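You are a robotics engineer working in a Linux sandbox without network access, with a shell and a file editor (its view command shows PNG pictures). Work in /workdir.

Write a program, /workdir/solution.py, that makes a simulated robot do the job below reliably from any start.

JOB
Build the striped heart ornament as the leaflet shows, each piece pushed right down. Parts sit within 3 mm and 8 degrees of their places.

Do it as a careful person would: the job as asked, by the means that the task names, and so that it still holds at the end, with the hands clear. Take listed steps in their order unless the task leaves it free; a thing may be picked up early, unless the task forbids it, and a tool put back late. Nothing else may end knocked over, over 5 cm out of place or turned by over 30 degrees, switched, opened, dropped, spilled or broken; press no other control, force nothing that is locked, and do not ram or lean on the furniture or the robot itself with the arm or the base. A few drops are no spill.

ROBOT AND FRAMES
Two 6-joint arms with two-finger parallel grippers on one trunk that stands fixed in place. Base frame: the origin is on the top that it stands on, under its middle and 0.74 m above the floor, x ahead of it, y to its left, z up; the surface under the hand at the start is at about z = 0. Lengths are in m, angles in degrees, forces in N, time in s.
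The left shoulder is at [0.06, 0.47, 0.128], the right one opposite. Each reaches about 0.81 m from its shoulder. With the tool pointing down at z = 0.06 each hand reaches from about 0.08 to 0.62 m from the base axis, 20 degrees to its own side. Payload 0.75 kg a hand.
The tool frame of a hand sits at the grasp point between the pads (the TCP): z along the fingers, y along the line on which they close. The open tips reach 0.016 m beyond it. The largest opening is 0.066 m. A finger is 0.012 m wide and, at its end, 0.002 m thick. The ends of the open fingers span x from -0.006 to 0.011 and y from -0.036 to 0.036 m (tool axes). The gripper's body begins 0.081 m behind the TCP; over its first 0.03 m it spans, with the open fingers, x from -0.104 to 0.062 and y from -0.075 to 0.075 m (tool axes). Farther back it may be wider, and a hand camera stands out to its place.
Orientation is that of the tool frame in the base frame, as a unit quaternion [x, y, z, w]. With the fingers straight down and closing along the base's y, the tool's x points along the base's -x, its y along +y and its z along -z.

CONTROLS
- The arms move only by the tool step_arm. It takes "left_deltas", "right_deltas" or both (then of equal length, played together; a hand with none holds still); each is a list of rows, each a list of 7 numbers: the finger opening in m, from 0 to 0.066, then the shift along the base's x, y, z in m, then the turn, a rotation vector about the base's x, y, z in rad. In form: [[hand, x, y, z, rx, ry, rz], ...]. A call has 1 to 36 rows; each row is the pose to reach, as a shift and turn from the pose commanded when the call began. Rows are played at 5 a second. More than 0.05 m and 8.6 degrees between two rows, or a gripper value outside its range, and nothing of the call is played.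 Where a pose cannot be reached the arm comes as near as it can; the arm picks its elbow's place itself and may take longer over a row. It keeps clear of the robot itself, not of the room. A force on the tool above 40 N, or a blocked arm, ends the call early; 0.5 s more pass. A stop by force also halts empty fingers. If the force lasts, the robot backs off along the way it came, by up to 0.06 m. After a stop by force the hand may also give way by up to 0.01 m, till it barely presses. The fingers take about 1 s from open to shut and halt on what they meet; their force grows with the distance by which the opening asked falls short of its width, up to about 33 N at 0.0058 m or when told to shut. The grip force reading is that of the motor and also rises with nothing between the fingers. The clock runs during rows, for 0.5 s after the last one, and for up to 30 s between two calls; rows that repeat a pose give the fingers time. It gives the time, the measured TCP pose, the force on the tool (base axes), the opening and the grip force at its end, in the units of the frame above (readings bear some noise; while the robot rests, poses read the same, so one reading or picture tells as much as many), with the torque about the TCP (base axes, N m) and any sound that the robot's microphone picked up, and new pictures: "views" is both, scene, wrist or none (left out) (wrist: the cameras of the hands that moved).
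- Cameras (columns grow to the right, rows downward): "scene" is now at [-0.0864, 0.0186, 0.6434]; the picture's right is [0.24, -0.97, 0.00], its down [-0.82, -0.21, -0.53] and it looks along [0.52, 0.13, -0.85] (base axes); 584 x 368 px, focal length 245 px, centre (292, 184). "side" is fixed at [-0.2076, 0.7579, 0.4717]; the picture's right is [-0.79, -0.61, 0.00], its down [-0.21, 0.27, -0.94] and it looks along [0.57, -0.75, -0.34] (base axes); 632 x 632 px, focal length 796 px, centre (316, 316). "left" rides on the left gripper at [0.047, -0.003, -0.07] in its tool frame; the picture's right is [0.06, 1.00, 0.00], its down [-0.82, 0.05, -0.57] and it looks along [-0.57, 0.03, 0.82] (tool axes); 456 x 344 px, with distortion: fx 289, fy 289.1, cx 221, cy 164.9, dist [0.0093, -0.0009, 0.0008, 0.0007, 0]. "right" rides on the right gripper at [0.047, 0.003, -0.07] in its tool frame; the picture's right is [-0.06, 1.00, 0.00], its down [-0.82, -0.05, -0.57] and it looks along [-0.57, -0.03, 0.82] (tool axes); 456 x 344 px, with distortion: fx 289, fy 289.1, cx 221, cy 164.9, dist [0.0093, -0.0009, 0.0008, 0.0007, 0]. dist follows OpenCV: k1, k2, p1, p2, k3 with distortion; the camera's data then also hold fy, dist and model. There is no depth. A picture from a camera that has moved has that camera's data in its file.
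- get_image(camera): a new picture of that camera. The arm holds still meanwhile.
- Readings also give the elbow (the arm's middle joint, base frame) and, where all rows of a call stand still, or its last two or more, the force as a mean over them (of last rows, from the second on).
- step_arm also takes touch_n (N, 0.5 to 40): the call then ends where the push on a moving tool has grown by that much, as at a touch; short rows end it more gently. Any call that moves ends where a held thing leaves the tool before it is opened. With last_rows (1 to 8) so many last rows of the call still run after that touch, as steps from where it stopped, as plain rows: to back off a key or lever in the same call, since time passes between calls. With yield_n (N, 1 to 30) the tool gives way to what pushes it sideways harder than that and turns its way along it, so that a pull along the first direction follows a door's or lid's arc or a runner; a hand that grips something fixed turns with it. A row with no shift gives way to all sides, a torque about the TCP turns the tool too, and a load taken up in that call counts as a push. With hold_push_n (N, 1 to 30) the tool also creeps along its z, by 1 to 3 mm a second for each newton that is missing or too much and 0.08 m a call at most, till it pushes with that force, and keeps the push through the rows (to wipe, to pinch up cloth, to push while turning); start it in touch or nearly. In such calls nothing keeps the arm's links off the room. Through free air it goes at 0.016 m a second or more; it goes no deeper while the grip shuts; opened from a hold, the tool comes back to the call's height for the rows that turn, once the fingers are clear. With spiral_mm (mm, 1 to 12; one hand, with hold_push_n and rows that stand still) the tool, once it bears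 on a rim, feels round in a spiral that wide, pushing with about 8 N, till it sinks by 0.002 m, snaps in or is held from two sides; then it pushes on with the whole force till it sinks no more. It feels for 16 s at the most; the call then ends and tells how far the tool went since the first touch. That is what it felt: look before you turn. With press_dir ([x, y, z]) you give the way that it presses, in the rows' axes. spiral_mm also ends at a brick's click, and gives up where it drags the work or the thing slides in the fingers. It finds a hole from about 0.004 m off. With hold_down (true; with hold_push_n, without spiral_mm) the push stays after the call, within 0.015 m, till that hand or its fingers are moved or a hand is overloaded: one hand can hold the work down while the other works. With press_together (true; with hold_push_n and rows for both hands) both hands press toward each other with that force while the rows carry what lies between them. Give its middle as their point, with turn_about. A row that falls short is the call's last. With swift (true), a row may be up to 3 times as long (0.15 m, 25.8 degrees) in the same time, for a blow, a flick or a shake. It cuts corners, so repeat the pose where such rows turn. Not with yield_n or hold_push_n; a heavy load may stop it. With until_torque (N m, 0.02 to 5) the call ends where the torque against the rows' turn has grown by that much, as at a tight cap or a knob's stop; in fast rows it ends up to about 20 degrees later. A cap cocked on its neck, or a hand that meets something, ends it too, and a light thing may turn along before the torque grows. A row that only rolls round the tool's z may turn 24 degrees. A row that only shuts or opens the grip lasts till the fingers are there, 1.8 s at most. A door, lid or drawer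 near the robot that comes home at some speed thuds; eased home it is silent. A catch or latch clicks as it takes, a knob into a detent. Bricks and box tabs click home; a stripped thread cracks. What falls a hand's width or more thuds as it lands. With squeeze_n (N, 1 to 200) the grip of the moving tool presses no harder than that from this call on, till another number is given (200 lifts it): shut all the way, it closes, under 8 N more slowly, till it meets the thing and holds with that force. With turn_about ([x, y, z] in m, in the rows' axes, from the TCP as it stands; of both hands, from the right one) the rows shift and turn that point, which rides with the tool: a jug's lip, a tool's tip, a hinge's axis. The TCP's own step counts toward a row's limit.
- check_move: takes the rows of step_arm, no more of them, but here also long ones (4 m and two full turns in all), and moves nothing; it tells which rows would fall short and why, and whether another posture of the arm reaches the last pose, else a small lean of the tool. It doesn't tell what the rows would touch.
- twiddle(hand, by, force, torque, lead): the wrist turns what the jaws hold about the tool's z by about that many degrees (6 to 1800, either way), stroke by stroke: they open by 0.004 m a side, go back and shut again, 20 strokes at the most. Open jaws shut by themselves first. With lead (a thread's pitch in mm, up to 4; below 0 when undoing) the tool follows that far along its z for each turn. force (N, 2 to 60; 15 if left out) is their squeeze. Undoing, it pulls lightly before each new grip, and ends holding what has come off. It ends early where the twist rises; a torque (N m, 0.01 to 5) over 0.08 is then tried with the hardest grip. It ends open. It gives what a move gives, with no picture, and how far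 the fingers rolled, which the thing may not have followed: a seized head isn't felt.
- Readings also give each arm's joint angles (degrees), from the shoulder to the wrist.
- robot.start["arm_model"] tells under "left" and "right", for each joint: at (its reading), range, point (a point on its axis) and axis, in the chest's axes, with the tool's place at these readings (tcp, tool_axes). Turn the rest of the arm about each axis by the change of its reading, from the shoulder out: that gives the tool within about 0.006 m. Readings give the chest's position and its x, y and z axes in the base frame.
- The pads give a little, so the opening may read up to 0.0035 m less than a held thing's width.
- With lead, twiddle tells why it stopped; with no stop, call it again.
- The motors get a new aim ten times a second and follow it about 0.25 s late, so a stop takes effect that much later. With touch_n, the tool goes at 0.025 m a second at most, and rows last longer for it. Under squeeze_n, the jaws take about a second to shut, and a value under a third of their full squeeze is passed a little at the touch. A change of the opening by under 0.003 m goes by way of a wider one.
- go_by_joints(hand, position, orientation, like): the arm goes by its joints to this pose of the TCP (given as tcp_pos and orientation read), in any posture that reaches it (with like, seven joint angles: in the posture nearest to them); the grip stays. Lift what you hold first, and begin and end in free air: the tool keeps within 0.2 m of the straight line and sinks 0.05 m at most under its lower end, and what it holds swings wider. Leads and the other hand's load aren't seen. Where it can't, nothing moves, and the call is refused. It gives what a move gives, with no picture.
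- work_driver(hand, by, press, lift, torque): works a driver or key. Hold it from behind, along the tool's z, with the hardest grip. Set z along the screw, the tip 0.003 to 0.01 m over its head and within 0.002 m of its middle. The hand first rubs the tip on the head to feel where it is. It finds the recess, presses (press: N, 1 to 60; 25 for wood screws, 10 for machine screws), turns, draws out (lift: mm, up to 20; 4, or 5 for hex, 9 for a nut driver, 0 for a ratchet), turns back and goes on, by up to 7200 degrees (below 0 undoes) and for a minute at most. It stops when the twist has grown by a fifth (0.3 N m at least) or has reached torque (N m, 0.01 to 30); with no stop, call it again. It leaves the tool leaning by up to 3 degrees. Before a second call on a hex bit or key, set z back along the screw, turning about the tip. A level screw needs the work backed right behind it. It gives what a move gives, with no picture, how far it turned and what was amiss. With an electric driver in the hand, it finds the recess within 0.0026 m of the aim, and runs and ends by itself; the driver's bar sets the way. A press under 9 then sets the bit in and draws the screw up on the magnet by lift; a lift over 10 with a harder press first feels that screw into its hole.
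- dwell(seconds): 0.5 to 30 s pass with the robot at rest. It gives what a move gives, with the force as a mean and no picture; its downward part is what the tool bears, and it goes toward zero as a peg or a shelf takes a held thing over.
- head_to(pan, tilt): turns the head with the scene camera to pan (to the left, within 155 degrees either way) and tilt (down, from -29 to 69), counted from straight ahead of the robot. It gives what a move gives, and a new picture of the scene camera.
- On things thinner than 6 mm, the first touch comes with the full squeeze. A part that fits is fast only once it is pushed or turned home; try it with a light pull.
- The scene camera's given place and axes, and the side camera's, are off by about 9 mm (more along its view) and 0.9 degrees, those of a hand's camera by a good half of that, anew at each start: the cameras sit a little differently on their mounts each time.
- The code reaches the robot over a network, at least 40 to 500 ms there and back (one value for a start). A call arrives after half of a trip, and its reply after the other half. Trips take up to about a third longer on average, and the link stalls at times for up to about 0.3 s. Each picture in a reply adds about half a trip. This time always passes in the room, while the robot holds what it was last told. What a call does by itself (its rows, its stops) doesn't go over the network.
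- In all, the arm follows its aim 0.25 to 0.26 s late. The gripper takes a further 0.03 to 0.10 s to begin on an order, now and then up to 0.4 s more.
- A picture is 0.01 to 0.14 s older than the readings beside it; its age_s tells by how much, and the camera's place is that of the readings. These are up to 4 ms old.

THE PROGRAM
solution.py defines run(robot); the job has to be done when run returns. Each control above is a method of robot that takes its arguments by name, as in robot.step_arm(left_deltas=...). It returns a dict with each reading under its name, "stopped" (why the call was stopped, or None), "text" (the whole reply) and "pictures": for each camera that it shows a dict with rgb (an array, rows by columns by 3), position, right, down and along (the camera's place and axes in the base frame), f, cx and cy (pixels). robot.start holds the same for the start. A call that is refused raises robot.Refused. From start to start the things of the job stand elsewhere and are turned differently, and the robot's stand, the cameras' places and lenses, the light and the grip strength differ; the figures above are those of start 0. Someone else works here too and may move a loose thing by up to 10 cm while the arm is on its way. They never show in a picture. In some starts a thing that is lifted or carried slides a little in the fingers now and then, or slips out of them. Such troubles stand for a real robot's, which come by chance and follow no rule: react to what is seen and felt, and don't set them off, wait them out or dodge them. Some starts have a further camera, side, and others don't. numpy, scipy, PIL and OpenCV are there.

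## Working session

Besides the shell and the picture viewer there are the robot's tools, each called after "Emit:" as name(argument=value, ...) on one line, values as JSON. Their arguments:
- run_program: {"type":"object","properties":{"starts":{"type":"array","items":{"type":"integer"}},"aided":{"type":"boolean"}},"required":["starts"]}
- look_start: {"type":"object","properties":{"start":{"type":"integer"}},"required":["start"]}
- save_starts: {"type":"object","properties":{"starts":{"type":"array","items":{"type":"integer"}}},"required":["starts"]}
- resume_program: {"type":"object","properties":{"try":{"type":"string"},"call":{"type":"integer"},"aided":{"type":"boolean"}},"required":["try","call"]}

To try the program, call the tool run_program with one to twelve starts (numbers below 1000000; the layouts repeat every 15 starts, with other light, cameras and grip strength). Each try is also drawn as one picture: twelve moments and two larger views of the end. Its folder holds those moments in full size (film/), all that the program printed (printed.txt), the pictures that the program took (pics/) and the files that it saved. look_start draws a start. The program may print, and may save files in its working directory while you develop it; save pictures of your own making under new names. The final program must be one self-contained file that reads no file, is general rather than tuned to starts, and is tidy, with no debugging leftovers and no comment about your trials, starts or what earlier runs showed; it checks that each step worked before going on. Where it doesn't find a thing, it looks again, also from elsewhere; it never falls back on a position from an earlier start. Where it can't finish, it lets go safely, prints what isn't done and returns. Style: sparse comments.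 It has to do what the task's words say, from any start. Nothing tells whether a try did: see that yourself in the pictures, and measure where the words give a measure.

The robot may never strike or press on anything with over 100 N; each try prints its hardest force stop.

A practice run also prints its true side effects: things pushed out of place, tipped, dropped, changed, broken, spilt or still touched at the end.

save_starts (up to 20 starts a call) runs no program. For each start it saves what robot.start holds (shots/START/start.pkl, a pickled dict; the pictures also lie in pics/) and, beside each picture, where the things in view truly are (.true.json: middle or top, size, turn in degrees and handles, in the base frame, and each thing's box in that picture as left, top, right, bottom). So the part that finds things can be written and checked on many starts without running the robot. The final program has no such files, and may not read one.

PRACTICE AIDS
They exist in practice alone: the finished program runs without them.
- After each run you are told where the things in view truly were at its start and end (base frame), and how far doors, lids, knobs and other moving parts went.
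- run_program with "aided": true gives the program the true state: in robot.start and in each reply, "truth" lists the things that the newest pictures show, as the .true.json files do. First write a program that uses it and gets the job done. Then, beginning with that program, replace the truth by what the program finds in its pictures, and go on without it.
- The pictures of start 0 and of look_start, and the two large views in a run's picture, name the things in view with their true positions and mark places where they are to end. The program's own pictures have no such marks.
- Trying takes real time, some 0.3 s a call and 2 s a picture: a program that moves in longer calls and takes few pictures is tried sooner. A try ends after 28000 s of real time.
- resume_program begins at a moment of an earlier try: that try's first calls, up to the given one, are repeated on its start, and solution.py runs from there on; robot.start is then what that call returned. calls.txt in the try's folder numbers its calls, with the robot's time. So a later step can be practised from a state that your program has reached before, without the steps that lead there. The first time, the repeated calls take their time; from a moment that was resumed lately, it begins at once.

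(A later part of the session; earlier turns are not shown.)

```bash
cd /workdir; wc -l src/*; cat src/i_job.py
```

```text
   292 src/a_geometry.py
   103 src/b_kinematics.py
   252 src/c_vision.py
   353 src/d_world.py
    99 src/e_room.py
   108 src/f_arms.py
   241 src/g_pieces.py
   297 src/h_scout.py
   375 src/i_job.py
  2120 total
# ---------------------------------------------------------------- building

GRIPPED = spread(2, 0.4, 2, 0.6, 3, 0.6)
CREEP = spread(0.3, 0.05, 0.3, 0.1, 0.4, 0.1)
UNCHECKED = spread(0.7, 0.7, 1, 0.7, 0.7, 2)
AIMS = np.array([[0, 0, 0], [0, 0, 0], [1.3, 0, 0], [-1.3, 0, 0], [0, 1.3, 0], [0, -1.3, 0]]) * MM
EASING = np.array([[0.4], [0.8], [1], [1]])
WIGGLE = np.r_[oval(1, 1, -1, 8), oval(1, -1, -1, 8), oval(0, 0, -1, 3)]
TOLERANCE = 1.5 * MM
# seen from the robot's side, the top of the stack appears shifted against the base
SIGHT_OFFSET = shift(0.7 * MM, -0.3 * MM)


class Builder(Scout):
    def planner(self, piece):
        return Planner(self.world, piece, self.base, self.board)

    def sight(self, piece, views):
        """Follows a piece that is about to be gripped, or was just let go."""
        sighting, expected = self.watch(views)[piece], piece.pose
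        if sighting.count > 20 and quality(sighting) < LIKELY:
            if quality(self.world.choose(views, piece, [expected], LOOSE)) < LIKELY + 0.1:
                piece.pose = expected
                if not piece.hand:
                    self.world.lose(piece)
                    raise Setback(f"the {piece.name} is not where it was")

    def approach(self, piece, hand, twin, grip, opening, way):
        """Comes in to a grip by the shifts of the way, from the last to the first."""
        arms, world, (near, far) = self.arms, self.world, way

        def target(step):
            return shift(*step) @ world.pose(piece) @ twin @ grip.pose

        world.loosen(piece, 0.2 * LOOSE)
        planned = target(far)
        views = arms.travel(hand, planned, opening=opening)
        for step in ((near + far) / 2, near, near / 3, 0 * near, 0 * near, 0 * near):
            self.sight(piece, views)
            if distance(planned, target(far)) > 0.012 or angle_between(planned, target(far)) > 12:
                raise Setback(f"the {piece.name} has shifted")
            views = arms.straight(hand, target(step), step=0.01 if step.any() else 0.004)
            if distance(world.tool(hand), target(0 * near)) < 2 * MM:
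                break

    def grasp(self, piece, hand, twin, grip, opening, way):
        arms, world = self.arms, self.world
        self.approach(piece, hand, twin, grip, opening, way)
        grasp = inv(world.pose(piece) @ twin) @ world.tool(hand)
        arms.grip(hand, 0)
        if not -6 * MM < world.readings[hand].opening - grip.width < 3 * MM:
            arms.grip(hand, opening)
            if not piece.hand:
                world.lose(piece)
            arms.straight(hand, *[shift(*step) @ world.tool(hand) for step in way], views="none")
            raise Setback(f"the fingers missed the {piece.name}")
        # the fingers centre and square the piece
        slide = twist_of(inv(grip.pose @ PAD) @ grasp @ PAD) * [1, 0, 1, 0, 1, 0]
        piece.gripped, piece.width = PAD @ inv(grip.pose @ PAD @ nudge(slide)), grip.width
        self.hold(piece, hand, piece.gripped, GRIPPED)

    def give(self, piece, deviations):
        """How a held piece may move, and about what. The camera looks along the dowel and cannot judge that way."""
        pad = inv(piece.pose) @ PAD
        return (deviations * [1, 1, 0.1, 1, 1, 1], shift(*pad[:3, 3])) if piece is self.dowel else (deviations, pad)

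    def hold(self, piece, hand, pose, deviations):
        piece.pose = pose
        self.world.put(piece, pose, *self.give(piece, deviations), hand)

    def feel(self, piece, views, shaken=False):
        """Follows the piece in the hand, which may have slid."""
        world = self.world
        world.loosen(piece, *self.give(piece, 0.5 * GRIPPED if shaken else CREEP))
        if quality(self.watch(views)[piece]) < SURE + (0.2 if shaken else 0.1) and self.clearance(piece) > MM:
            views = views if len(views) > 1 else views + self.arms.picture("scene")
            poses = [piece.gripped] + world.slides(views, piece, piece.gripped)
            world.choose(views, piece, poses, *self.give(piece, GRIPPED), favour=0.05)

    def clearance(self, piece):
        """How far the piece is above the mouth of its support."""
        seat = self.seat_under(piece, self.world.pose(piece))
        return np.inf if seat is None else self.height(piece) - (self.base.pose @ seat)[2, 3] - piece.stroke

    def drag_out(self, piece):
        drag = self.planner(piece).drag()
        if not drag:
            piece.lost = piece.lifts % 4 == 1
            raise Setback(f"the {piece.name} cannot be gripped where it lies")
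        plan, pull = drag
        self.arms.park(OTHER[plan.hand])
        self.approach(piece, *plan)
        pressing = shift(z=-8 * MM) @ self.world.tool(plan.hand)
        piece.pose, piece.lost = shift(*pull) @ piece.pose, True
        onward = [shift(*pull + step) @ pressing for step in (0, *plan.way)]
        self.arms.straight(plan.hand, pressing, pressing, *onward, step=0.006, views="none")

    def pick(self, piece):
        _, plan = self.planner(piece).pick(LIFT - min(self.clearance(piece), 0))
        piece.lifts += 1
        if plan is None:
            return self.drag_out(piece)
        self.arms.park(OTHER[plan.hand])
        self.grasp(piece, *plan)
        piece.origin, tool = self.world.pose(piece), self.world.tool(plan.hand)
        self.arms.rise(plan.hand, plan.way[0][2] + 0.01, "none")
        self.feel(piece, self.arms.straight(plan.hand, shift(*plan.way[1]) @ tool), shaken=True)

    def carry(self, piece, *poses, head=False):
        views = self.arms.travel(piece.hand, *[pose @ inv(piece.pose) for pose in poses])
        self.feel(piece, views + (self.arms.picture("scene") if head else []), shaken=True)

    def bring(self, piece, pose):
        self.feel(piece, self.arms.straight(piece.hand, pose @ inv(piece.pose)))

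    def let_go(self, piece, opening):
        hand = piece.hand
        self.world.put(piece, self.world.pose(piece), 0.4 * LOOSE)
        self.arms.grip(hand, opening)

    def set_down(self, piece, pose, opening, way):
        hand, (near, far) = piece.hand, way
        self.carry(piece, shift(*far) @ pose)
        for step in (near, near / 3):
            self.bring(piece, shift(*step) @ pose)
        self.press(piece, pose[2, 3] - 0.012, 3 * MM)
        self.let_go(piece, opening)
        self.sight(piece, self.arms.straight(hand, *[shift(*step) @ self.world.tool(hand) for step in way]))

    def hand_over(self, piece, meeting):
        giver, taker, width = piece.hand, OTHER[piece.hand], piece.width
        self.carry(piece, meeting.place)
        self.bring(piece, meeting.place)
        back = -(meeting.place @ meeting.twin @ meeting.grip.pose)[:3, 2]
        self.grasp(piece, taker, meeting.twin, meeting.grip, meeting.grip.width + PLAY, (0.035 * back, 0.09 * back))
        self.arms.grip(giver, width + 0.012)
        self.arms.straight(giver, self.world.tool(giver) @ shift(z=-0.07), views="none")
        self.arms.park(giver)
        self.feel(piece, self.arms.picture(taker), shaken=True)

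    def height(self, piece):
        return self.world.pose(piece)[2, 3]

    def press(self, piece, lowest, push=5 * MM):
        """Lowers the held piece till the soft arm lags by the push, eases off, and tells whether it was stopped."""
        lag = 0
        while lag < push and self.height(piece) > lowest:
            before = self.height(piece)
            self.arms.rise(piece.hand, -3 * MM)
            sunk = before - self.height(piece)
            lag = lag + 3 * MM - sunk if sunk < 2 * MM else 0
        if lag >= push:
            self.feel(piece, self.arms.rise(piece.hand, lag))
        return lag >= push

    def mouth(self, piece, seat):
        """The piece's pose as it meets its support."""
        return piece.support.pose @ shift(z=piece.stroke) @ inv(piece.support.seat) @ seat

    def enter(self, piece, seat, aim):
        """Steers the piece down onto its support and a little way on; tells whether it went on."""
        def sole():
            return apply(self.world.pose(piece), piece.sole)

        def miss():
            return apply(self.mouth(piece, seat), piece.sole + aim) - sole()

        for height in (0.022, 0.014):
            self.bring(piece, shift(z=height) @ self.mouth(piece, seat))
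        for height in (0.009, 0.006, 0.0045, 0.0035, 0.003, 0.003, 0.003):
            step = np.r_[miss()[:2], min(miss()[2] + height, 0)]
            self.feel(piece, self.arms.steer(piece.hand, sole(), EASING * step))
            if angle_between(self.world.pose(piece), self.mouth(piece, seat)) > 5:
                return False
            if miss()[2] > -6 * MM and norm(miss()[:2]) < 0.6 * MM:
                break
        for radius in (2 * MM, 3.5 * MM, 0):
            if not self.press(piece, self.mouth(piece, seat)[2, 3] - 6.5 * MM):
                self.feel(piece, self.arms.picture(piece.hand))
                break
            if radius:
                self.arms.steer(piece.hand, sole(), WIGGLE * [radius, radius, 4 * MM])
        return miss()[2] > 5 * MM

    def slide_home(self, piece, seat):
        hand, home = piece.hand, self.base.pose @ seat
        while self.height(piece) - home[2, 3] > 7 * MM:
            before = self.height(piece) - home[2, 3]
            left = max(before - 0.02, 4 * MM)
            self.arms.straight(hand, shift(z=left) @ home @ inv(piece.pose), step=0.004)
            if self.height(piece) - home[2, 3] > (before + left) / 2 + MM:
                break
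        self.press(piece, home[2, 3] - 0.012)
        return self.height(piece) - home[2, 3] < np.clip(piece.stroke - 8 * MM, 4.5 * MM, 14 * MM)

    def count_in(self, piece, seat):
        piece.seat = seat
        if piece is self.dowel:
            piece.pose = self.base.pose @ seat
        self.unsettle()

    def release(self, piece, seat):
        """Lets go of a seated piece; a top piece first pulls the stack upright, as the dowel has play."""
        hand, home = piece.hand, self.base.pose @ seat
        for _ in range(5 if piece in self.pieces[-3:] else 0):
            offset = (home - self.world.pose(piece))[:3, 3] * [1, 1, 0]
            if norm(offset) < 0.7 * MM:
                break
            self.world.see(self.arms.steer(hand, self.world.pose(piece)[:3, 3], EASING * offset))
        self.let_go(piece, piece.width + PLAY)
        self.count_in(piece, seat)
        self.arms.rise(hand, piece.stroke + 0.03, "none")

    def insert(self, piece, goal):
        arms, world, hand = self.arms, self.world, piece.hand
        held, piece.gripped = piece.pose @ inv(goal.twin), piece.gripped @ inv(goal.twin)
        self.hold(piece, hand, held, 0.5 * GRIPPED)
        above = shift(z=0.035) @ self.mouth(piece, goal.seat)
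        tool = above @ inv(piece.pose)
        back, aside = -unit(tool[:3, 2] * [1, 1, 0]), tool[:3, 1] * -np.sign(tool[0, 1])
        self.carry(piece, shift(*0.035 * (back + aside)) @ above, above, head=True)
        for aim in AIMS:
            if angle_between(piece.pose, held) > 6 or distance(piece.pose, held) > 8 * MM:
                return
            self.bring(piece, above)
            entered = self.enter(piece, goal.seat, aim)
            self.unsettle()
            if entered and self.slide_home(piece, goal.seat):
                break
            self.withdraw(piece)
        else:
            raise Setback(f"the {piece.name} does not go on")
        self.release(piece, goal.seat)
        views = arms.travel(hand, shift(*0.02 * back) @ shift(z=0.04 - 0.7 * piece.sole[2]) @ tool, world.tool(hand))
        if quality(self.watch(views + arms.picture("scene"))[piece]) < 0.45:
            self.count_out(piece)

    def withdraw(self, piece):
        """Lifts a held piece straight off its support, if it is on it."""
        for _ in range(3):
            if self.clearance(piece) < 0.012:
                self.arms.rise(piece.hand, 0.04 - self.clearance(piece), "none")
        self.feel(piece, self.arms.picture(piece.hand) + self.arms.picture("scene"), shaken=True)

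    def fetch(self, piece, *later):
        self.review(piece)
        seat = self.seat_under(piece, piece.pose)
        if seat is not None and distance(piece.pose, self.base.pose @ seat) < 4 * MM and any(
                angle_between(piece.pose @ twin, self.base.pose @ seat) < 16 for twin in piece.shape.twins):
            self.count_in(piece, seat)
            self.push_down(piece)
        else:
            self.pick(next(filter(self.hemmed_in, later), piece))

    def hemmed_in(self, piece):
        """Whether a piece had better be moved now, as the ornament will come to stand in the way of it."""
        if piece.accessible or piece.pose is None or piece.lifts > 1 or distance(piece.pose, self.base.pose) > 0.22:
            return False
        planner = self.planner(piece)
        later, _ = planner.when_due.pick()
        piece.accessible = later < 14
        now, plan = (np.inf, None) if piece.accessible else planner.pick()
        return now + 4 < later and planner.spot(plan.hand, plan.grip, piece.shape.rests[:1]) is not None

    def deliver(self, piece):
        self.arms.park(OTHER[piece.hand])
        planner, grip = self.planner(piece), Grip(inv(piece.pose), piece.width)
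        goal, balked, piece.balked = planner.goal(piece.hand, grip, margin=0), piece.balked, False
        if goal.cost < 16 * piece.lifts and planner.when_due is planner and not balked:
            try:
                return self.insert(piece, goal)
            except Setback:
                piece.balked = bool(piece.hand)
                raise
        spot = planner.spot(piece.hand, grip, piece.shape.rests[:1] if piece is not self.dowel else [])
        meeting = None if spot else planner.meeting(piece.hand, grip)[1]
        if meeting:
            return self.hand_over(piece, meeting)
        spot = spot or planner.spot(piece.hand, grip, piece.shape.rests[piece is self.dowel:])
        if spot:
            piece.detours += 1
            return self.set_down(piece, *spot)
        piece.lifts += 1
        raise Setback(f"no better grip on the {piece.name} is to be had")

    def push_down(self, piece):
        """Takes hold of a piece on its seat again, to press and centre it."""
        seat, piece.seat = piece.seat, None
        _, plan = self.planner(piece).pick(LIFT + piece.stroke)
        piece.seat = seat
        if plan:
            self.arms.park(OTHER[plan.hand])
            piece.seat = None
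            self.grasp(piece, *plan)
            self.feel(piece, self.arms.picture(plan.hand))
            self.press(piece, (self.base.pose @ seat)[2, 3] - 0.012)
            self.release(piece, seat)

    def inspect(self):
        """How far each piece is from its place, as both hands see it."""
        middle = apply(self.base.pose, np.array([0, 0, 0.11]))
        self.unsettle(UNCHECKED)
        views = [view for hand in HANDS for view in self.close_views(middle, 0.32, 0.55, [hand])] + self.overview()
        self.unsettle(UNCHECKED)
        sightings = self.world.see(views)
        for lobe in self.pieces[-2:]:
            if quality(sightings[lobe]) < LIKELY:
                self.count_out(lobe)
        return {piece: distance(piece.pose, SIGHT_OFFSET @ self.base.pose @ piece.seat) for piece in self.pieces}

    def recover(self):
        for hand in HANDS:
            if not self.arms.held(hand):
                if not self.arms.opening[hand]:
                    self.arms.grip(hand, max(self.world.readings[hand].opening + 0.012, 0.03))
                if self.world.tool(hand)[2, 3] < 0.1:
                    self.arms.back_out(hand)
        for piece in filter(None, map(self.arms.held, HANDS)):
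            self.withdraw(piece)

    def build(self):
        """Works till the ornament is whole or patience runs out; returns what is not done."""
        setbacks, touch_ups, troubled = 0, 0, False
        while setbacks < 30 and max(piece.lifts for piece in self.pieces) < 12:
            waiting = sorted((piece for piece in self.pieces if piece.seat is None), key=lambda piece: not piece.hand)
            try:
                if troubled:
                    self.recover()
                troubled = False
                if self.board.pose is None:
                    self.survey()
                elif self.base.lost:
                    self.find_base()
                elif waiting and waiting[0].hand:
                    self.deliver(waiting[0])
                elif waiting:
                    self.fetch(*waiting)
                else:
                    errors = self.inspect()
                    lobe = max(self.pieces[-2:], key=errors.get)
                    if errors[lobe] < TOLERANCE + 0.1 * MM * touch_ups or touch_ups == 8:
                        return [f"the {piece.name} is {error / MM:.0f} mm off"
                                for piece, error in errors.items() if error > 3 * MM]
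                    touch_ups += 1
                    self.push_down(lobe)
            except Exception as reason:
                print("Setback:", reason)
                setbacks, troubled = setbacks + 1, True
        missing = [f"the {piece.name} is not in place" for piece in self.pieces if piece.seat is None]
        return missing or ["the ornament could not be checked"]

    def clear_away(self, hand):
        piece = self.arms.held(hand)
        if piece:
            self.withdraw(piece)
            rests = piece.shape.rests[piece is self.dowel:]
            spot = self.planner(piece).spot(hand, Grip(inv(piece.pose), piece.width), rests)
            if spot:
                self.set_down(piece, *spot)
            else:
                self.arms.park(hand)
                self.press(piece, 0, 3 * MM)
                self.let_go(piece, WIDE)
        self.arms.park(hand)


def run(robot):
    builder = Builder(robot)
    for fault in builder.build():
        print("Not done:", fault)
    for hand in HANDS * 2:
        try:
            builder.clear_away(hand)
        except Setback as reason:
            print(f"The {hand} hand is not clear: {reason}")
```

```bash
cd /workdir; cat src/h_scout.py src/f_arms.py
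```

```text
# ---------------------------------------------------------------- looking

TOUR = [(0.32, 0.03), (0.3, 0.1), (0.44, 0.1), (0.44, 0.28), (0.22, 0.28), (0.16, 0.08), (0.3, 0.18), (0.32, 0.0)]
SURE = 0.7
LIKELY = 0.55
LEAN = spread(0.15, 0.15, 0.1, 0.7, 0.7, 1.2)
NUDGED = spread(0.2, 0.2, 0, 0, 0, 0.1)
DOWEL_PLAY = spread(0, 0, 0, 1.6, 1.6, 2.5)
SLAT_PLAY = spread(0, 0, 0, 0, 0, 6)
SEATED = spread(0.5, 0.5, 0.15, 0.4, 0.4, 2)


class Scout:
    """Finds the things and keeps track of them."""

    def __init__(self, robot):
        self.base = Thing("base", BASE, "stone")
        self.base.seat = np.eye(4)
        self.board = Thing("board", BOARD, tracked=False)
        self.leaflet = Thing("leaflet", LEAFLET, "white", tracked=False)
        self.holder = Thing("dowel holder", HOLDER, tracked=False)
        self.pieces = make_pieces(self.base)
        self.dowel = self.pieces[0]
        self.world = World([self.base, self.board, self.leaflet, self.holder] + self.pieces, robot.start)
        self.robot, self.arms = robot, Arms(robot, self.world)
        self.finger_views = [view for view in self.world.take(robot.start) if view.camera in HANDS]
        self.pans = itertools.cycle((0, 15, -15))
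        self.first_scene, self.footprints = None, {}

    def overview(self, turn_head=False):
        for hand in HANDS:
            self.arms.park(hand)
        if turn_head:
            return self.world.take(self.robot.head_to(pan=next(self.pans), tilt=57))
        return self.arms.picture("scene")

    def viewpoints(self, hand, point, *reaches):
        room = Room(self.world, hand, other_parked=True)
        return [T for reach in reaches for T in viewpoints(self.world.mount(hand), point, reach)
                if room.reaches(T, 7) and room.gap(T, WIDE) >= AMPLE]

    def visit(self, hand, ranked):
        self.arms.park(OTHER[hand])
        return self.arms.travel(hand, *ranked[:9:2], opening=WIDE)

    def tour(self):
        """Pictures from all over the bench, in postures as unlike as can be."""
        views = []
        for hand in HANDS:
            used = [self.world.readings[hand].q]

            def novelty(T):
                q = joints_for(hand, T)
                return norm((q - used) * [1, 1, 1, 0.7, 1, 0.4], axis=1).min() - 0.1 * abs(q[5] - used[-1][5])

            for x, y in TOUR:
                options = self.viewpoints(hand, np.array([x, y * SIDE[hand], 0.02]), 0.34, 0.39)
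                if options:
                    views += self.visit(hand, sorted(options, key=novelty, reverse=True))
                    used.append(self.world.readings[hand].q)
        return views

    def close_views(self, point, reach, steepness=0.82, hands=HANDS):
        """Two slanting pictures of a point from different sides, by the nearer hand if it can."""
        screens = [part for thing in self.world.tracked() for part in thing.shape.at(self.world.pose(thing))]
        for hand in sorted(hands, key=lambda hand: bool(self.arms.held(hand)) - point[1] * SIDE[hand]):
            options = []
            for T in self.viewpoints(hand, point, reach, reach + 0.06):
                eye = (T @ self.world.mount(hand))[:3, 3]
                side = unit(eye - point)
                near = point[None] + 0.06 * side
                if not any(solid.blocks(apply(inv(U), eye), apply(inv(U), near), 0.01)[0] for solid, U in screens):
                    options.append((T, side, 3 * norm(eye - point) + 4 * abs(side[2] - steepness)))
            if options:
                views, last = [], np.zeros(3)
                for _ in range(2):
                    here = self.world.readings[hand].q
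                    options.sort(key=lambda option: option[2] + 3 * max(option[1] @ last, 0.6)
                                 + norm(joints_for(hand, option[0]) - here) / 400)
                    views += self.visit(hand, [option[0] for option in options])
                    last = unit(self.world.camera(views[-1])[:3, 3] - point)
                self.world.see(views)
                return views
        return []

    def candidates(self, views, thing, area=BENCH, rests=None, floor=0):
        if not views:
            return []
        poses = stances(thing.shape, thing.shape.rests[:rests], [floor], np.clip(0.6 / thing.shape.radius, 7.5, 15))
        return [pose for score, pose in self.world.search(views, thing, poses, area, not floor) if score > 0.15]

    def plausibility(self, piece):
        """Nil if the piece would reach into something, and less than one if nothing known bears it."""
        def gap(without):
            others = [part for thing in self.world.known() if thing not in without and not thing.lost
                      for part in thing.shape.at(self.world.pose(thing))]
            return Obstacles(others + [(FLOOR, shift(z=-BOARD_TOP))]).gap(piece.shape.at(piece.pose))

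        if gap([piece, piece.support, self.holder, self.board]) <= -5 * MM:
            return 0
        return 1 if gap([piece]) < 6 * MM else 0.85

    def match(self, piece, views, near, reach, slants, floors, step, around=None):
        """Fits a piece near a pose, at some slants and heights or else on the ground; tells how well that fits."""
        poses, area = [] if floors else [near], near[:2, 3] + [[-reach], [reach]]
        for rest in piece.shape.rests:
            ways = stances(piece.shape, [turn("y", slant) @ rest for slant in slants], floors or [0], step, around)
            poses += [pose for _, pose in self.world.search(views, piece, ways, area, not floors)[:1]]
        sighting = self.world.choose(views, piece, poses or [near], LOOSE)
        return quality(sighting) * (sighting.count > 60)

    def matches(self, piece, views, near):
        """Fits a piece lying flat and then propped up, each time once more in the direction found."""
        for coarse in (0.02, [0], [], 5), (0.04, (8, 18, 30, 45), (0, 0.01, 0.025), 7.5):
            score = self.match(piece, views, near, *coarse)
            if score < 0.25:
                return
            yield score
            x, y, z = piece.pose[:3, :3] @ unit(piece.shape.long_axis)
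            slants, floors = np.arcsin(-0.9999 * z) / DEG + np.array([-3, 0, 3]), list(np.arange(0, 0.04, 3 * MM))
            yield self.match(piece, views, piece.pose, 0.02, slants, floors, 2, np.arctan2(y, x) / DEG)

    def locate(self, piece, leads, views, closely=False):
        """Follows some leads till one shows the piece for sure, or else takes the best."""
        best, least = None, LIKELY
        for tried, near in enumerate(leads):
            piece.pose = None
            close = self.close_views(near[:3, 3], 0.23 if self.world.surveyed else 0.3) if closely else []
            for score in self.matches(piece, close + views, near):
                score *= self.plausibility(piece)
                if score > SURE:
                    return
                if score > least:
                    best, least = piece.pose, score
            piece.pose = None
            if least > max(SURE - 0.02 * tried, LIKELY):
                break
        if best is not None:
            self.world.put(piece, best, 0.4 * LOOSE)

    def seat_under(self, piece, pose):
        seats = [seat for seat in free_seats(self.world, piece) if norm((pose - self.base.pose @ seat)[:2, 3]) < 0.012]
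        return seats[0] if seats else None

    def leads(self, piece, last, scene):
        """Places to look at closely: on the seat, along the way that the piece came, and then anywhere."""
        if last is not None:
            seat = self.seat_under(piece, last)
            if seat is not None:
                yield self.base.pose @ seat
            ends = np.array([T[:3, 3] for T in (last, piece.origin) if T is not None])
            views, area = list(scene), surroundings(ends, 0.14)
            yield from self.candidates(scene, piece, area)[:2]
            if piece.origin is not None:
                yield piece.origin
            for x, y, _ in np.linspace(ends[0], ends[-1], 1 + int(norm(ends[0] - ends[-1]) / 0.15)):
                views += self.close_views(np.array([x, y, 0.02]), 0.3)
            yield from self.candidates(views, piece, area)[:3]
            if seat is not None:
                yield self.base.pose @ shift(z=piece.stroke) @ seat
        yield from self.candidates(scene, piece)[:2]
        yield from self.candidates(self.tour() + scene, piece)[:4]

    def find(self, piece):
        last, piece.pose, piece.lost, piece.accessible = piece.pose, None, False, False
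        self.world.surveyed = self.dowel.pose is not None
        scene = self.overview()
        if last is not None and piece in self.footprints:
            scene[0].heed_changes(self.first_scene, self.footprints[piece])
        self.locate(piece, self.leads(piece, last, scene), scene, closely=True)
        self.world.surveyed, piece.origin = self.dowel.pose is not None, None

    def glance(self, scene):
        """Takes a first guess at the things from one picture of the head."""
        world = self.world
        for thing in world.things:
            thing.pose = None
        world.forget_errors()
        _, pose = world.search(scene, self.leaflet, stances(LEAFLET, LEAFLET.rests, [0], 4, 0))[0]
        world.put(self.leaflet, pose, FLAT)
        for thing in [self.base] + [piece for piece in self.pieces if piece.colour]:
            for pose in self.candidates(scene, thing, rests=1, floor=BOARD_TOP)[:1]:
                world.put(thing, pose, FLAT if thing is self.base else LOOSE)
        if self.base.pose is None:
            raise Setback("the base is not to be seen")
        world.see(scene, trust=0.03)

    def settle(self, views, thing, near, reach):
        poses = stances(thing.shape, thing.shape.rests, [0], 1, heading(near))
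        self.world.put(thing, self.world.search(views, thing, poses, near[:2, 3] + [[-reach], [reach]])[0][1], FLAT)

    def level(self, thing):
        """A thing that stands nearly flat on the ground does so exactly, and so tells which way is up."""
        place = thing.pose[:3, 3]
        flat = shift(*place[:2], self.world.ground(place[None])[0] - thing.shape.foot(np.eye(4)))
        flat = flat @ turn("z", heading(thing.pose))
        if distance(flat, thing.pose) < 3 * MM and angle_between(flat, thing.pose) < 0.1 / thing.shape.radius:
            self.world.put(thing, flat, LOOSE if thing is self.dowel else FLAT)

    def survey(self):
        """Finds the things, and learns the errors of the arms and cameras from them."""
        world, scene = self.world, self.overview(turn_head=True)
        self.glance(scene)
        for view in self.finger_views:
            world.see_fingers(view)
        # arms whose errors are not yet known keep farther from the leaflet
        leaflet, self.leaflet.pose = self.leaflet.pose, self.leaflet.pose @ shift(-0.04)
        views = self.tour()
        self.leaflet.pose = leaflet
        for view in views:
            world.see([view], trust=0.03)
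        views += scene
        sightings = world.recalibrate(self.finger_views, views)
        if quality(sightings[self.base]) < SURE:
            raise Setback("the pictures do not agree on the base")
        self.settle(views, self.leaflet, shift(*leaflet[:3, 3]) @ turn("z", heading(self.base.pose) % 180 - 90), 0.06)
        self.leaflet.pose = self.leaflet.pose @ shift(-5 * MM)
        self.settle(views, self.board, self.base.pose, 0.1)
        doubtful = [piece for piece in self.pieces if piece not in sightings or quality(sightings[piece]) < SURE + 0.1]
        for piece in doubtful:
            piece.lost = True
        for piece in reversed(doubtful):
            if piece.pose is not None:
                self.locate(piece, [piece.pose], views)
            if piece.pose is None:
                area = surroundings(apply(self.board.pose, BOARD.corners), -0.02) if piece is self.dowel else BENCH
                self.locate(piece, self.candidates(views, piece, area, rests=1)[:3], views)
        for piece in world.tracked():
            self.level(piece)
        world.surveyed = self.dowel.pose is not None
        if world.surveyed:
            foot = shift(*self.dowel.pose[:2, 3], BOARD_TOP + 0.01)
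            world.put(self.holder, foot @ turn("z", heading(self.dowel.pose)), FLAT)
        world.recalibrate(self.finger_views, views)
        self.first_scene = scene[0]
        self.footprints = {thing: world.mask(scene[0], [thing]) for thing in world.tracked()}

    def unsettle(self, deviations=SEATED):
        """Allows for what a touch may have done to the parts that are in."""
        self.world.loosen(self.base, NUDGED)
        for piece in self.stack():
            relative, sole = inv(piece.support.seat) @ piece.seat, shift(*piece.sole)
            askew = [inv(piece.support.pose @ relative) @ piece.pose @ twin for twin in piece.shape.twins]
            play, doubt = (DOWEL_PLAY, LEAN) if piece is self.dowel else (SLAT_PLAY, deviations)
            kept = nudge(np.clip(twist_of(max(askew, key=np.trace)), -play, play))
            self.world.put_on(piece, piece.support, relative @ sole @ kept @ inv(sole), doubt, sole)

    def stack(self):
        return [piece for piece in self.pieces if piece.seat is not None]

    def count_out(self, piece):
        piece.seat = None
        self.world.lose(piece)
        raise Setback(f"the {piece.name} is not on its seat")

    def check_stack(self, sightings):
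        if self.base.lost:
            return
        if quality(sightings[self.base]) < min(0.45, (sightings[self.base].count - 30) / 200):
            self.base.lost = True
            raise Setback("the base is not where it was")
        for top in self.stack()[-1:]:
            if sightings[top].count > 120 and quality(sightings[top]) < 0.25:
                self.count_out(top)

    def watch(self, views):
        sightings = self.world.see(views)
        self.check_stack(sightings)
        return sightings

    def find_base(self):
        world, last, scene = self.world, self.base.pose, self.overview()
        for piece in self.stack():
            piece.lost = True
        for pose in self.candidates(scene, self.base, surroundings(last[None, :3, 3], 0.14), floor=BOARD_TOP)[:1]:
            world.put(self.base, min((pose @ twin for twin in BASE.twins), key=lambda T: angle_between(T, last)), FLAT)
        self.unsettle()
        if self.base.lost:
            raise Setback("the base is not to be seen")
        world.see(scene)
        self.watch(self.close_views(self.base.pose[:3, 3], 0.36) or scene)

    def review(self, wanted):
        """Checks from the head whether pieces were moved, and makes sure of where the wanted one is."""
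        world, scene = self.world, self.overview()
        lying = [piece for piece in self.pieces if piece in world.tracked() and piece.colour and piece.seat is None]
        sightings = world.fit(scene, lying + [self.base] + self.stack(), reach=3).sightings
        self.check_stack(sightings)
        for piece in lying:
            if sightings[piece].count > 30 and sightings[piece].share < 0.4:
                for pose in self.candidates(scene, piece, surroundings(piece.pose[None, :3, 3], 0.12))[:1]:
                    piece.pose, piece.lost = pose, True
        for piece in self.pieces:
            if piece.lost or piece is wanted and piece.pose is None:
                self.find(piece)
        if wanted.pose is None:
            raise Setback(f"the {wanted.name} is not to be seen")
# ---------------------------------------------------------------- moving

class Arms:
    """Moves the tools to true poses. Each move starts from the reading, which makes up for the last one's lag."""

    def __init__(self, robot, world):
        self.robot, self.world = robot, world
        self.opening = {hand: WIDE for hand in HANDS}

    def held(self, hand):
        return next((thing for thing in self.world.known() if thing.hand == hand), None)

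    def send(self, hand, poses, views="wrist"):
        origin = self.world.readings[hand].tool
        while poses:
            count = len(poses) if len(poses) <= 36 else 30
            batch, poses = poses[:count], poses[count:]
            rows = [[self.opening[hand], *(T - origin)[:3, 3].tolist(), *twist_of(T @ inv(origin))[3:].tolist()]
                    for T in batch]
            try:
                reply = self.robot.step_arm(**{hand + "_deltas": rows}, views="none" if poses else views)
            except self.robot.Refused as refusal:
                raise Setback(f"a move was refused: {refusal}")
            pictures, origin, thing = self.world.take(reply), batch[-1], self.held(hand)
            if thing and self.world.readings[hand].opening < 0.6 * thing.width:
                self.world.lose(thing)
                thing.pose[2, 3] += self.world.ground(thing.pose[None, :3, 3])[0] - thing.shape.foot(thing.pose)
                raise Setback(f"the {thing.name} slipped out of the fingers")
            if reply["stopped"]:
                raise Setback(reply["stopped"])
            if angle_between(self.world.readings[hand].tool, origin) > 12:
                raise Setback(f"the {hand} arm has fallen short")
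        return pictures

    def follow(self, hand, poses, views):
        return self.send(hand, [self.world.as_read(hand, T) for T in poses + poses[-1:]], views)

    def straight(self, hand, *goals, step=0.01, views="wrist"):
        poses = [self.world.tool(hand)]
        for goal in goals:
            start = poses[-1]
            count = int(max(distance(start, goal) / step, angle_between(start, goal) / 3)) + 1
            poses += [between(start, goal, k / count) for k in range(1, count + 1)]
        return self.follow(hand, poses[1:], views)

    def rise(self, hand, height, views="wrist"):
        count = int(abs(height) / (0.008 if height > 0 else 0.003)) + 1
        heights = np.r_[np.arange(1, count + 1), count] * height / count
        return self.send(hand, [shift(z=z) @ self.world.readings[hand].tool for z in heights], views)

    def steer(self, hand, point, offsets):
        """Leads a point that rides with the tool; sideways by tipping the wrist, which has little friction."""
        tool, read = self.world.tool(hand), self.world.readings[hand].tool
        lever = point - apply(tool, np.array([0, 0, -WRIST]))
        wrist, poses = apply(read, np.array([0, 0, -WRIST])), []
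        for x, y, z in offsets:
            tip = np.clip(np.array([-y, x, 0]) / lever[2], -1.2 * DEG, 1.2 * DEG)
            poses.append(shift(z=z - np.cross(tip, lever)[2]) @ nudge(np.r_[wrist, tip]) @ shift(*-wrist) @ read)
        return self.send(hand, poses)

    def bulk(self, hand):
        thing = self.held(hand)
        return max(self.opening[hand], self.world.readings[hand].opening), thing.shape.at(thing.pose) if thing else ()

    def back_out(self, hand):
        """Leaves a tight place straight up or, if the hand is empty and that is freer, straight back."""
        room, start = Room(self.world, hand), self.world.tool(hand)
        directions = [np.array([0, 0, 1])] + [-start[:3, 2]] * (not self.held(hand))
        ways = [[shift(*length * way) @ start for length in np.linspace(0.01, 0.07, 7)] for way in directions]
        freest = max(ways, key=lambda way: sum(room.gap(T, *self.bulk(hand)) for T in way))
        self.straight(hand, freest[-1], views="none")

    def find_route(self, hand, goals, opening):
        room = Room(self.world, hand)
        goals = [goal for goal in goals if room.reaches(goal, -3)]
        for wanted in (AMPLE, AMPLE, AMPLE, 0.016, 0.01):
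            start = self.world.tool(hand)
            if opening and not self.held(hand) and room.gap(start, WIDE) > 0.01:
                self.opening[hand] = float(opening)
            gap = room.posture_gap(joints_for(hand, start), *self.bulk(hand))
            for goal, (least, widening) in itertools.product(goals, ((MM, 0.1), (wanted, 0.03))):
                route = gap >= least and room.route(start, goal, *self.bulk(hand), widening, wanted)
                if route:
                    return route
            if gap < wanted:
                self.back_out(hand)
        raise Setback(f"the {hand} arm finds no clear way")

    def travel(self, hand, *goals, views="wrist", opening=None):
        """Goes to the first of the goals that there is a way to."""
        route, poses = self.find_route(hand, goals, opening), []
        for a, b in zip(route, route[1:]):
            fine = [tool_at(hand, q) for q in np.linspace(a, b, 11)]
            rows = 10 * max(max(distance(A, B) / 0.03, angle_between(A, B) / 7) for A, B in zip(fine, fine[1:]))
            speeds = np.r_[0.3, 0.7, np.ones(max(0, int(rows) - 1)), 0.7, 0.3]
            poses += [tool_at(hand, a + (b - a) * share) for share in speeds.cumsum() / speeds.sum()]
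        return self.follow(hand, poses, views)

    def park(self, hand):
        if distance(self.world.tool(hand), PARKED[hand]) > 0.05:
            self.travel(hand, PARKED[hand], views="none")

    def grip(self, hand, opening, views="none"):
        self.opening[hand] = float(min(opening, WIDE))
        return self.send(hand, [self.world.readings[hand].tool] * 3, views)

    def picture(self, camera):
        return self.world.take(self.robot.get_image(camera=camera))
```

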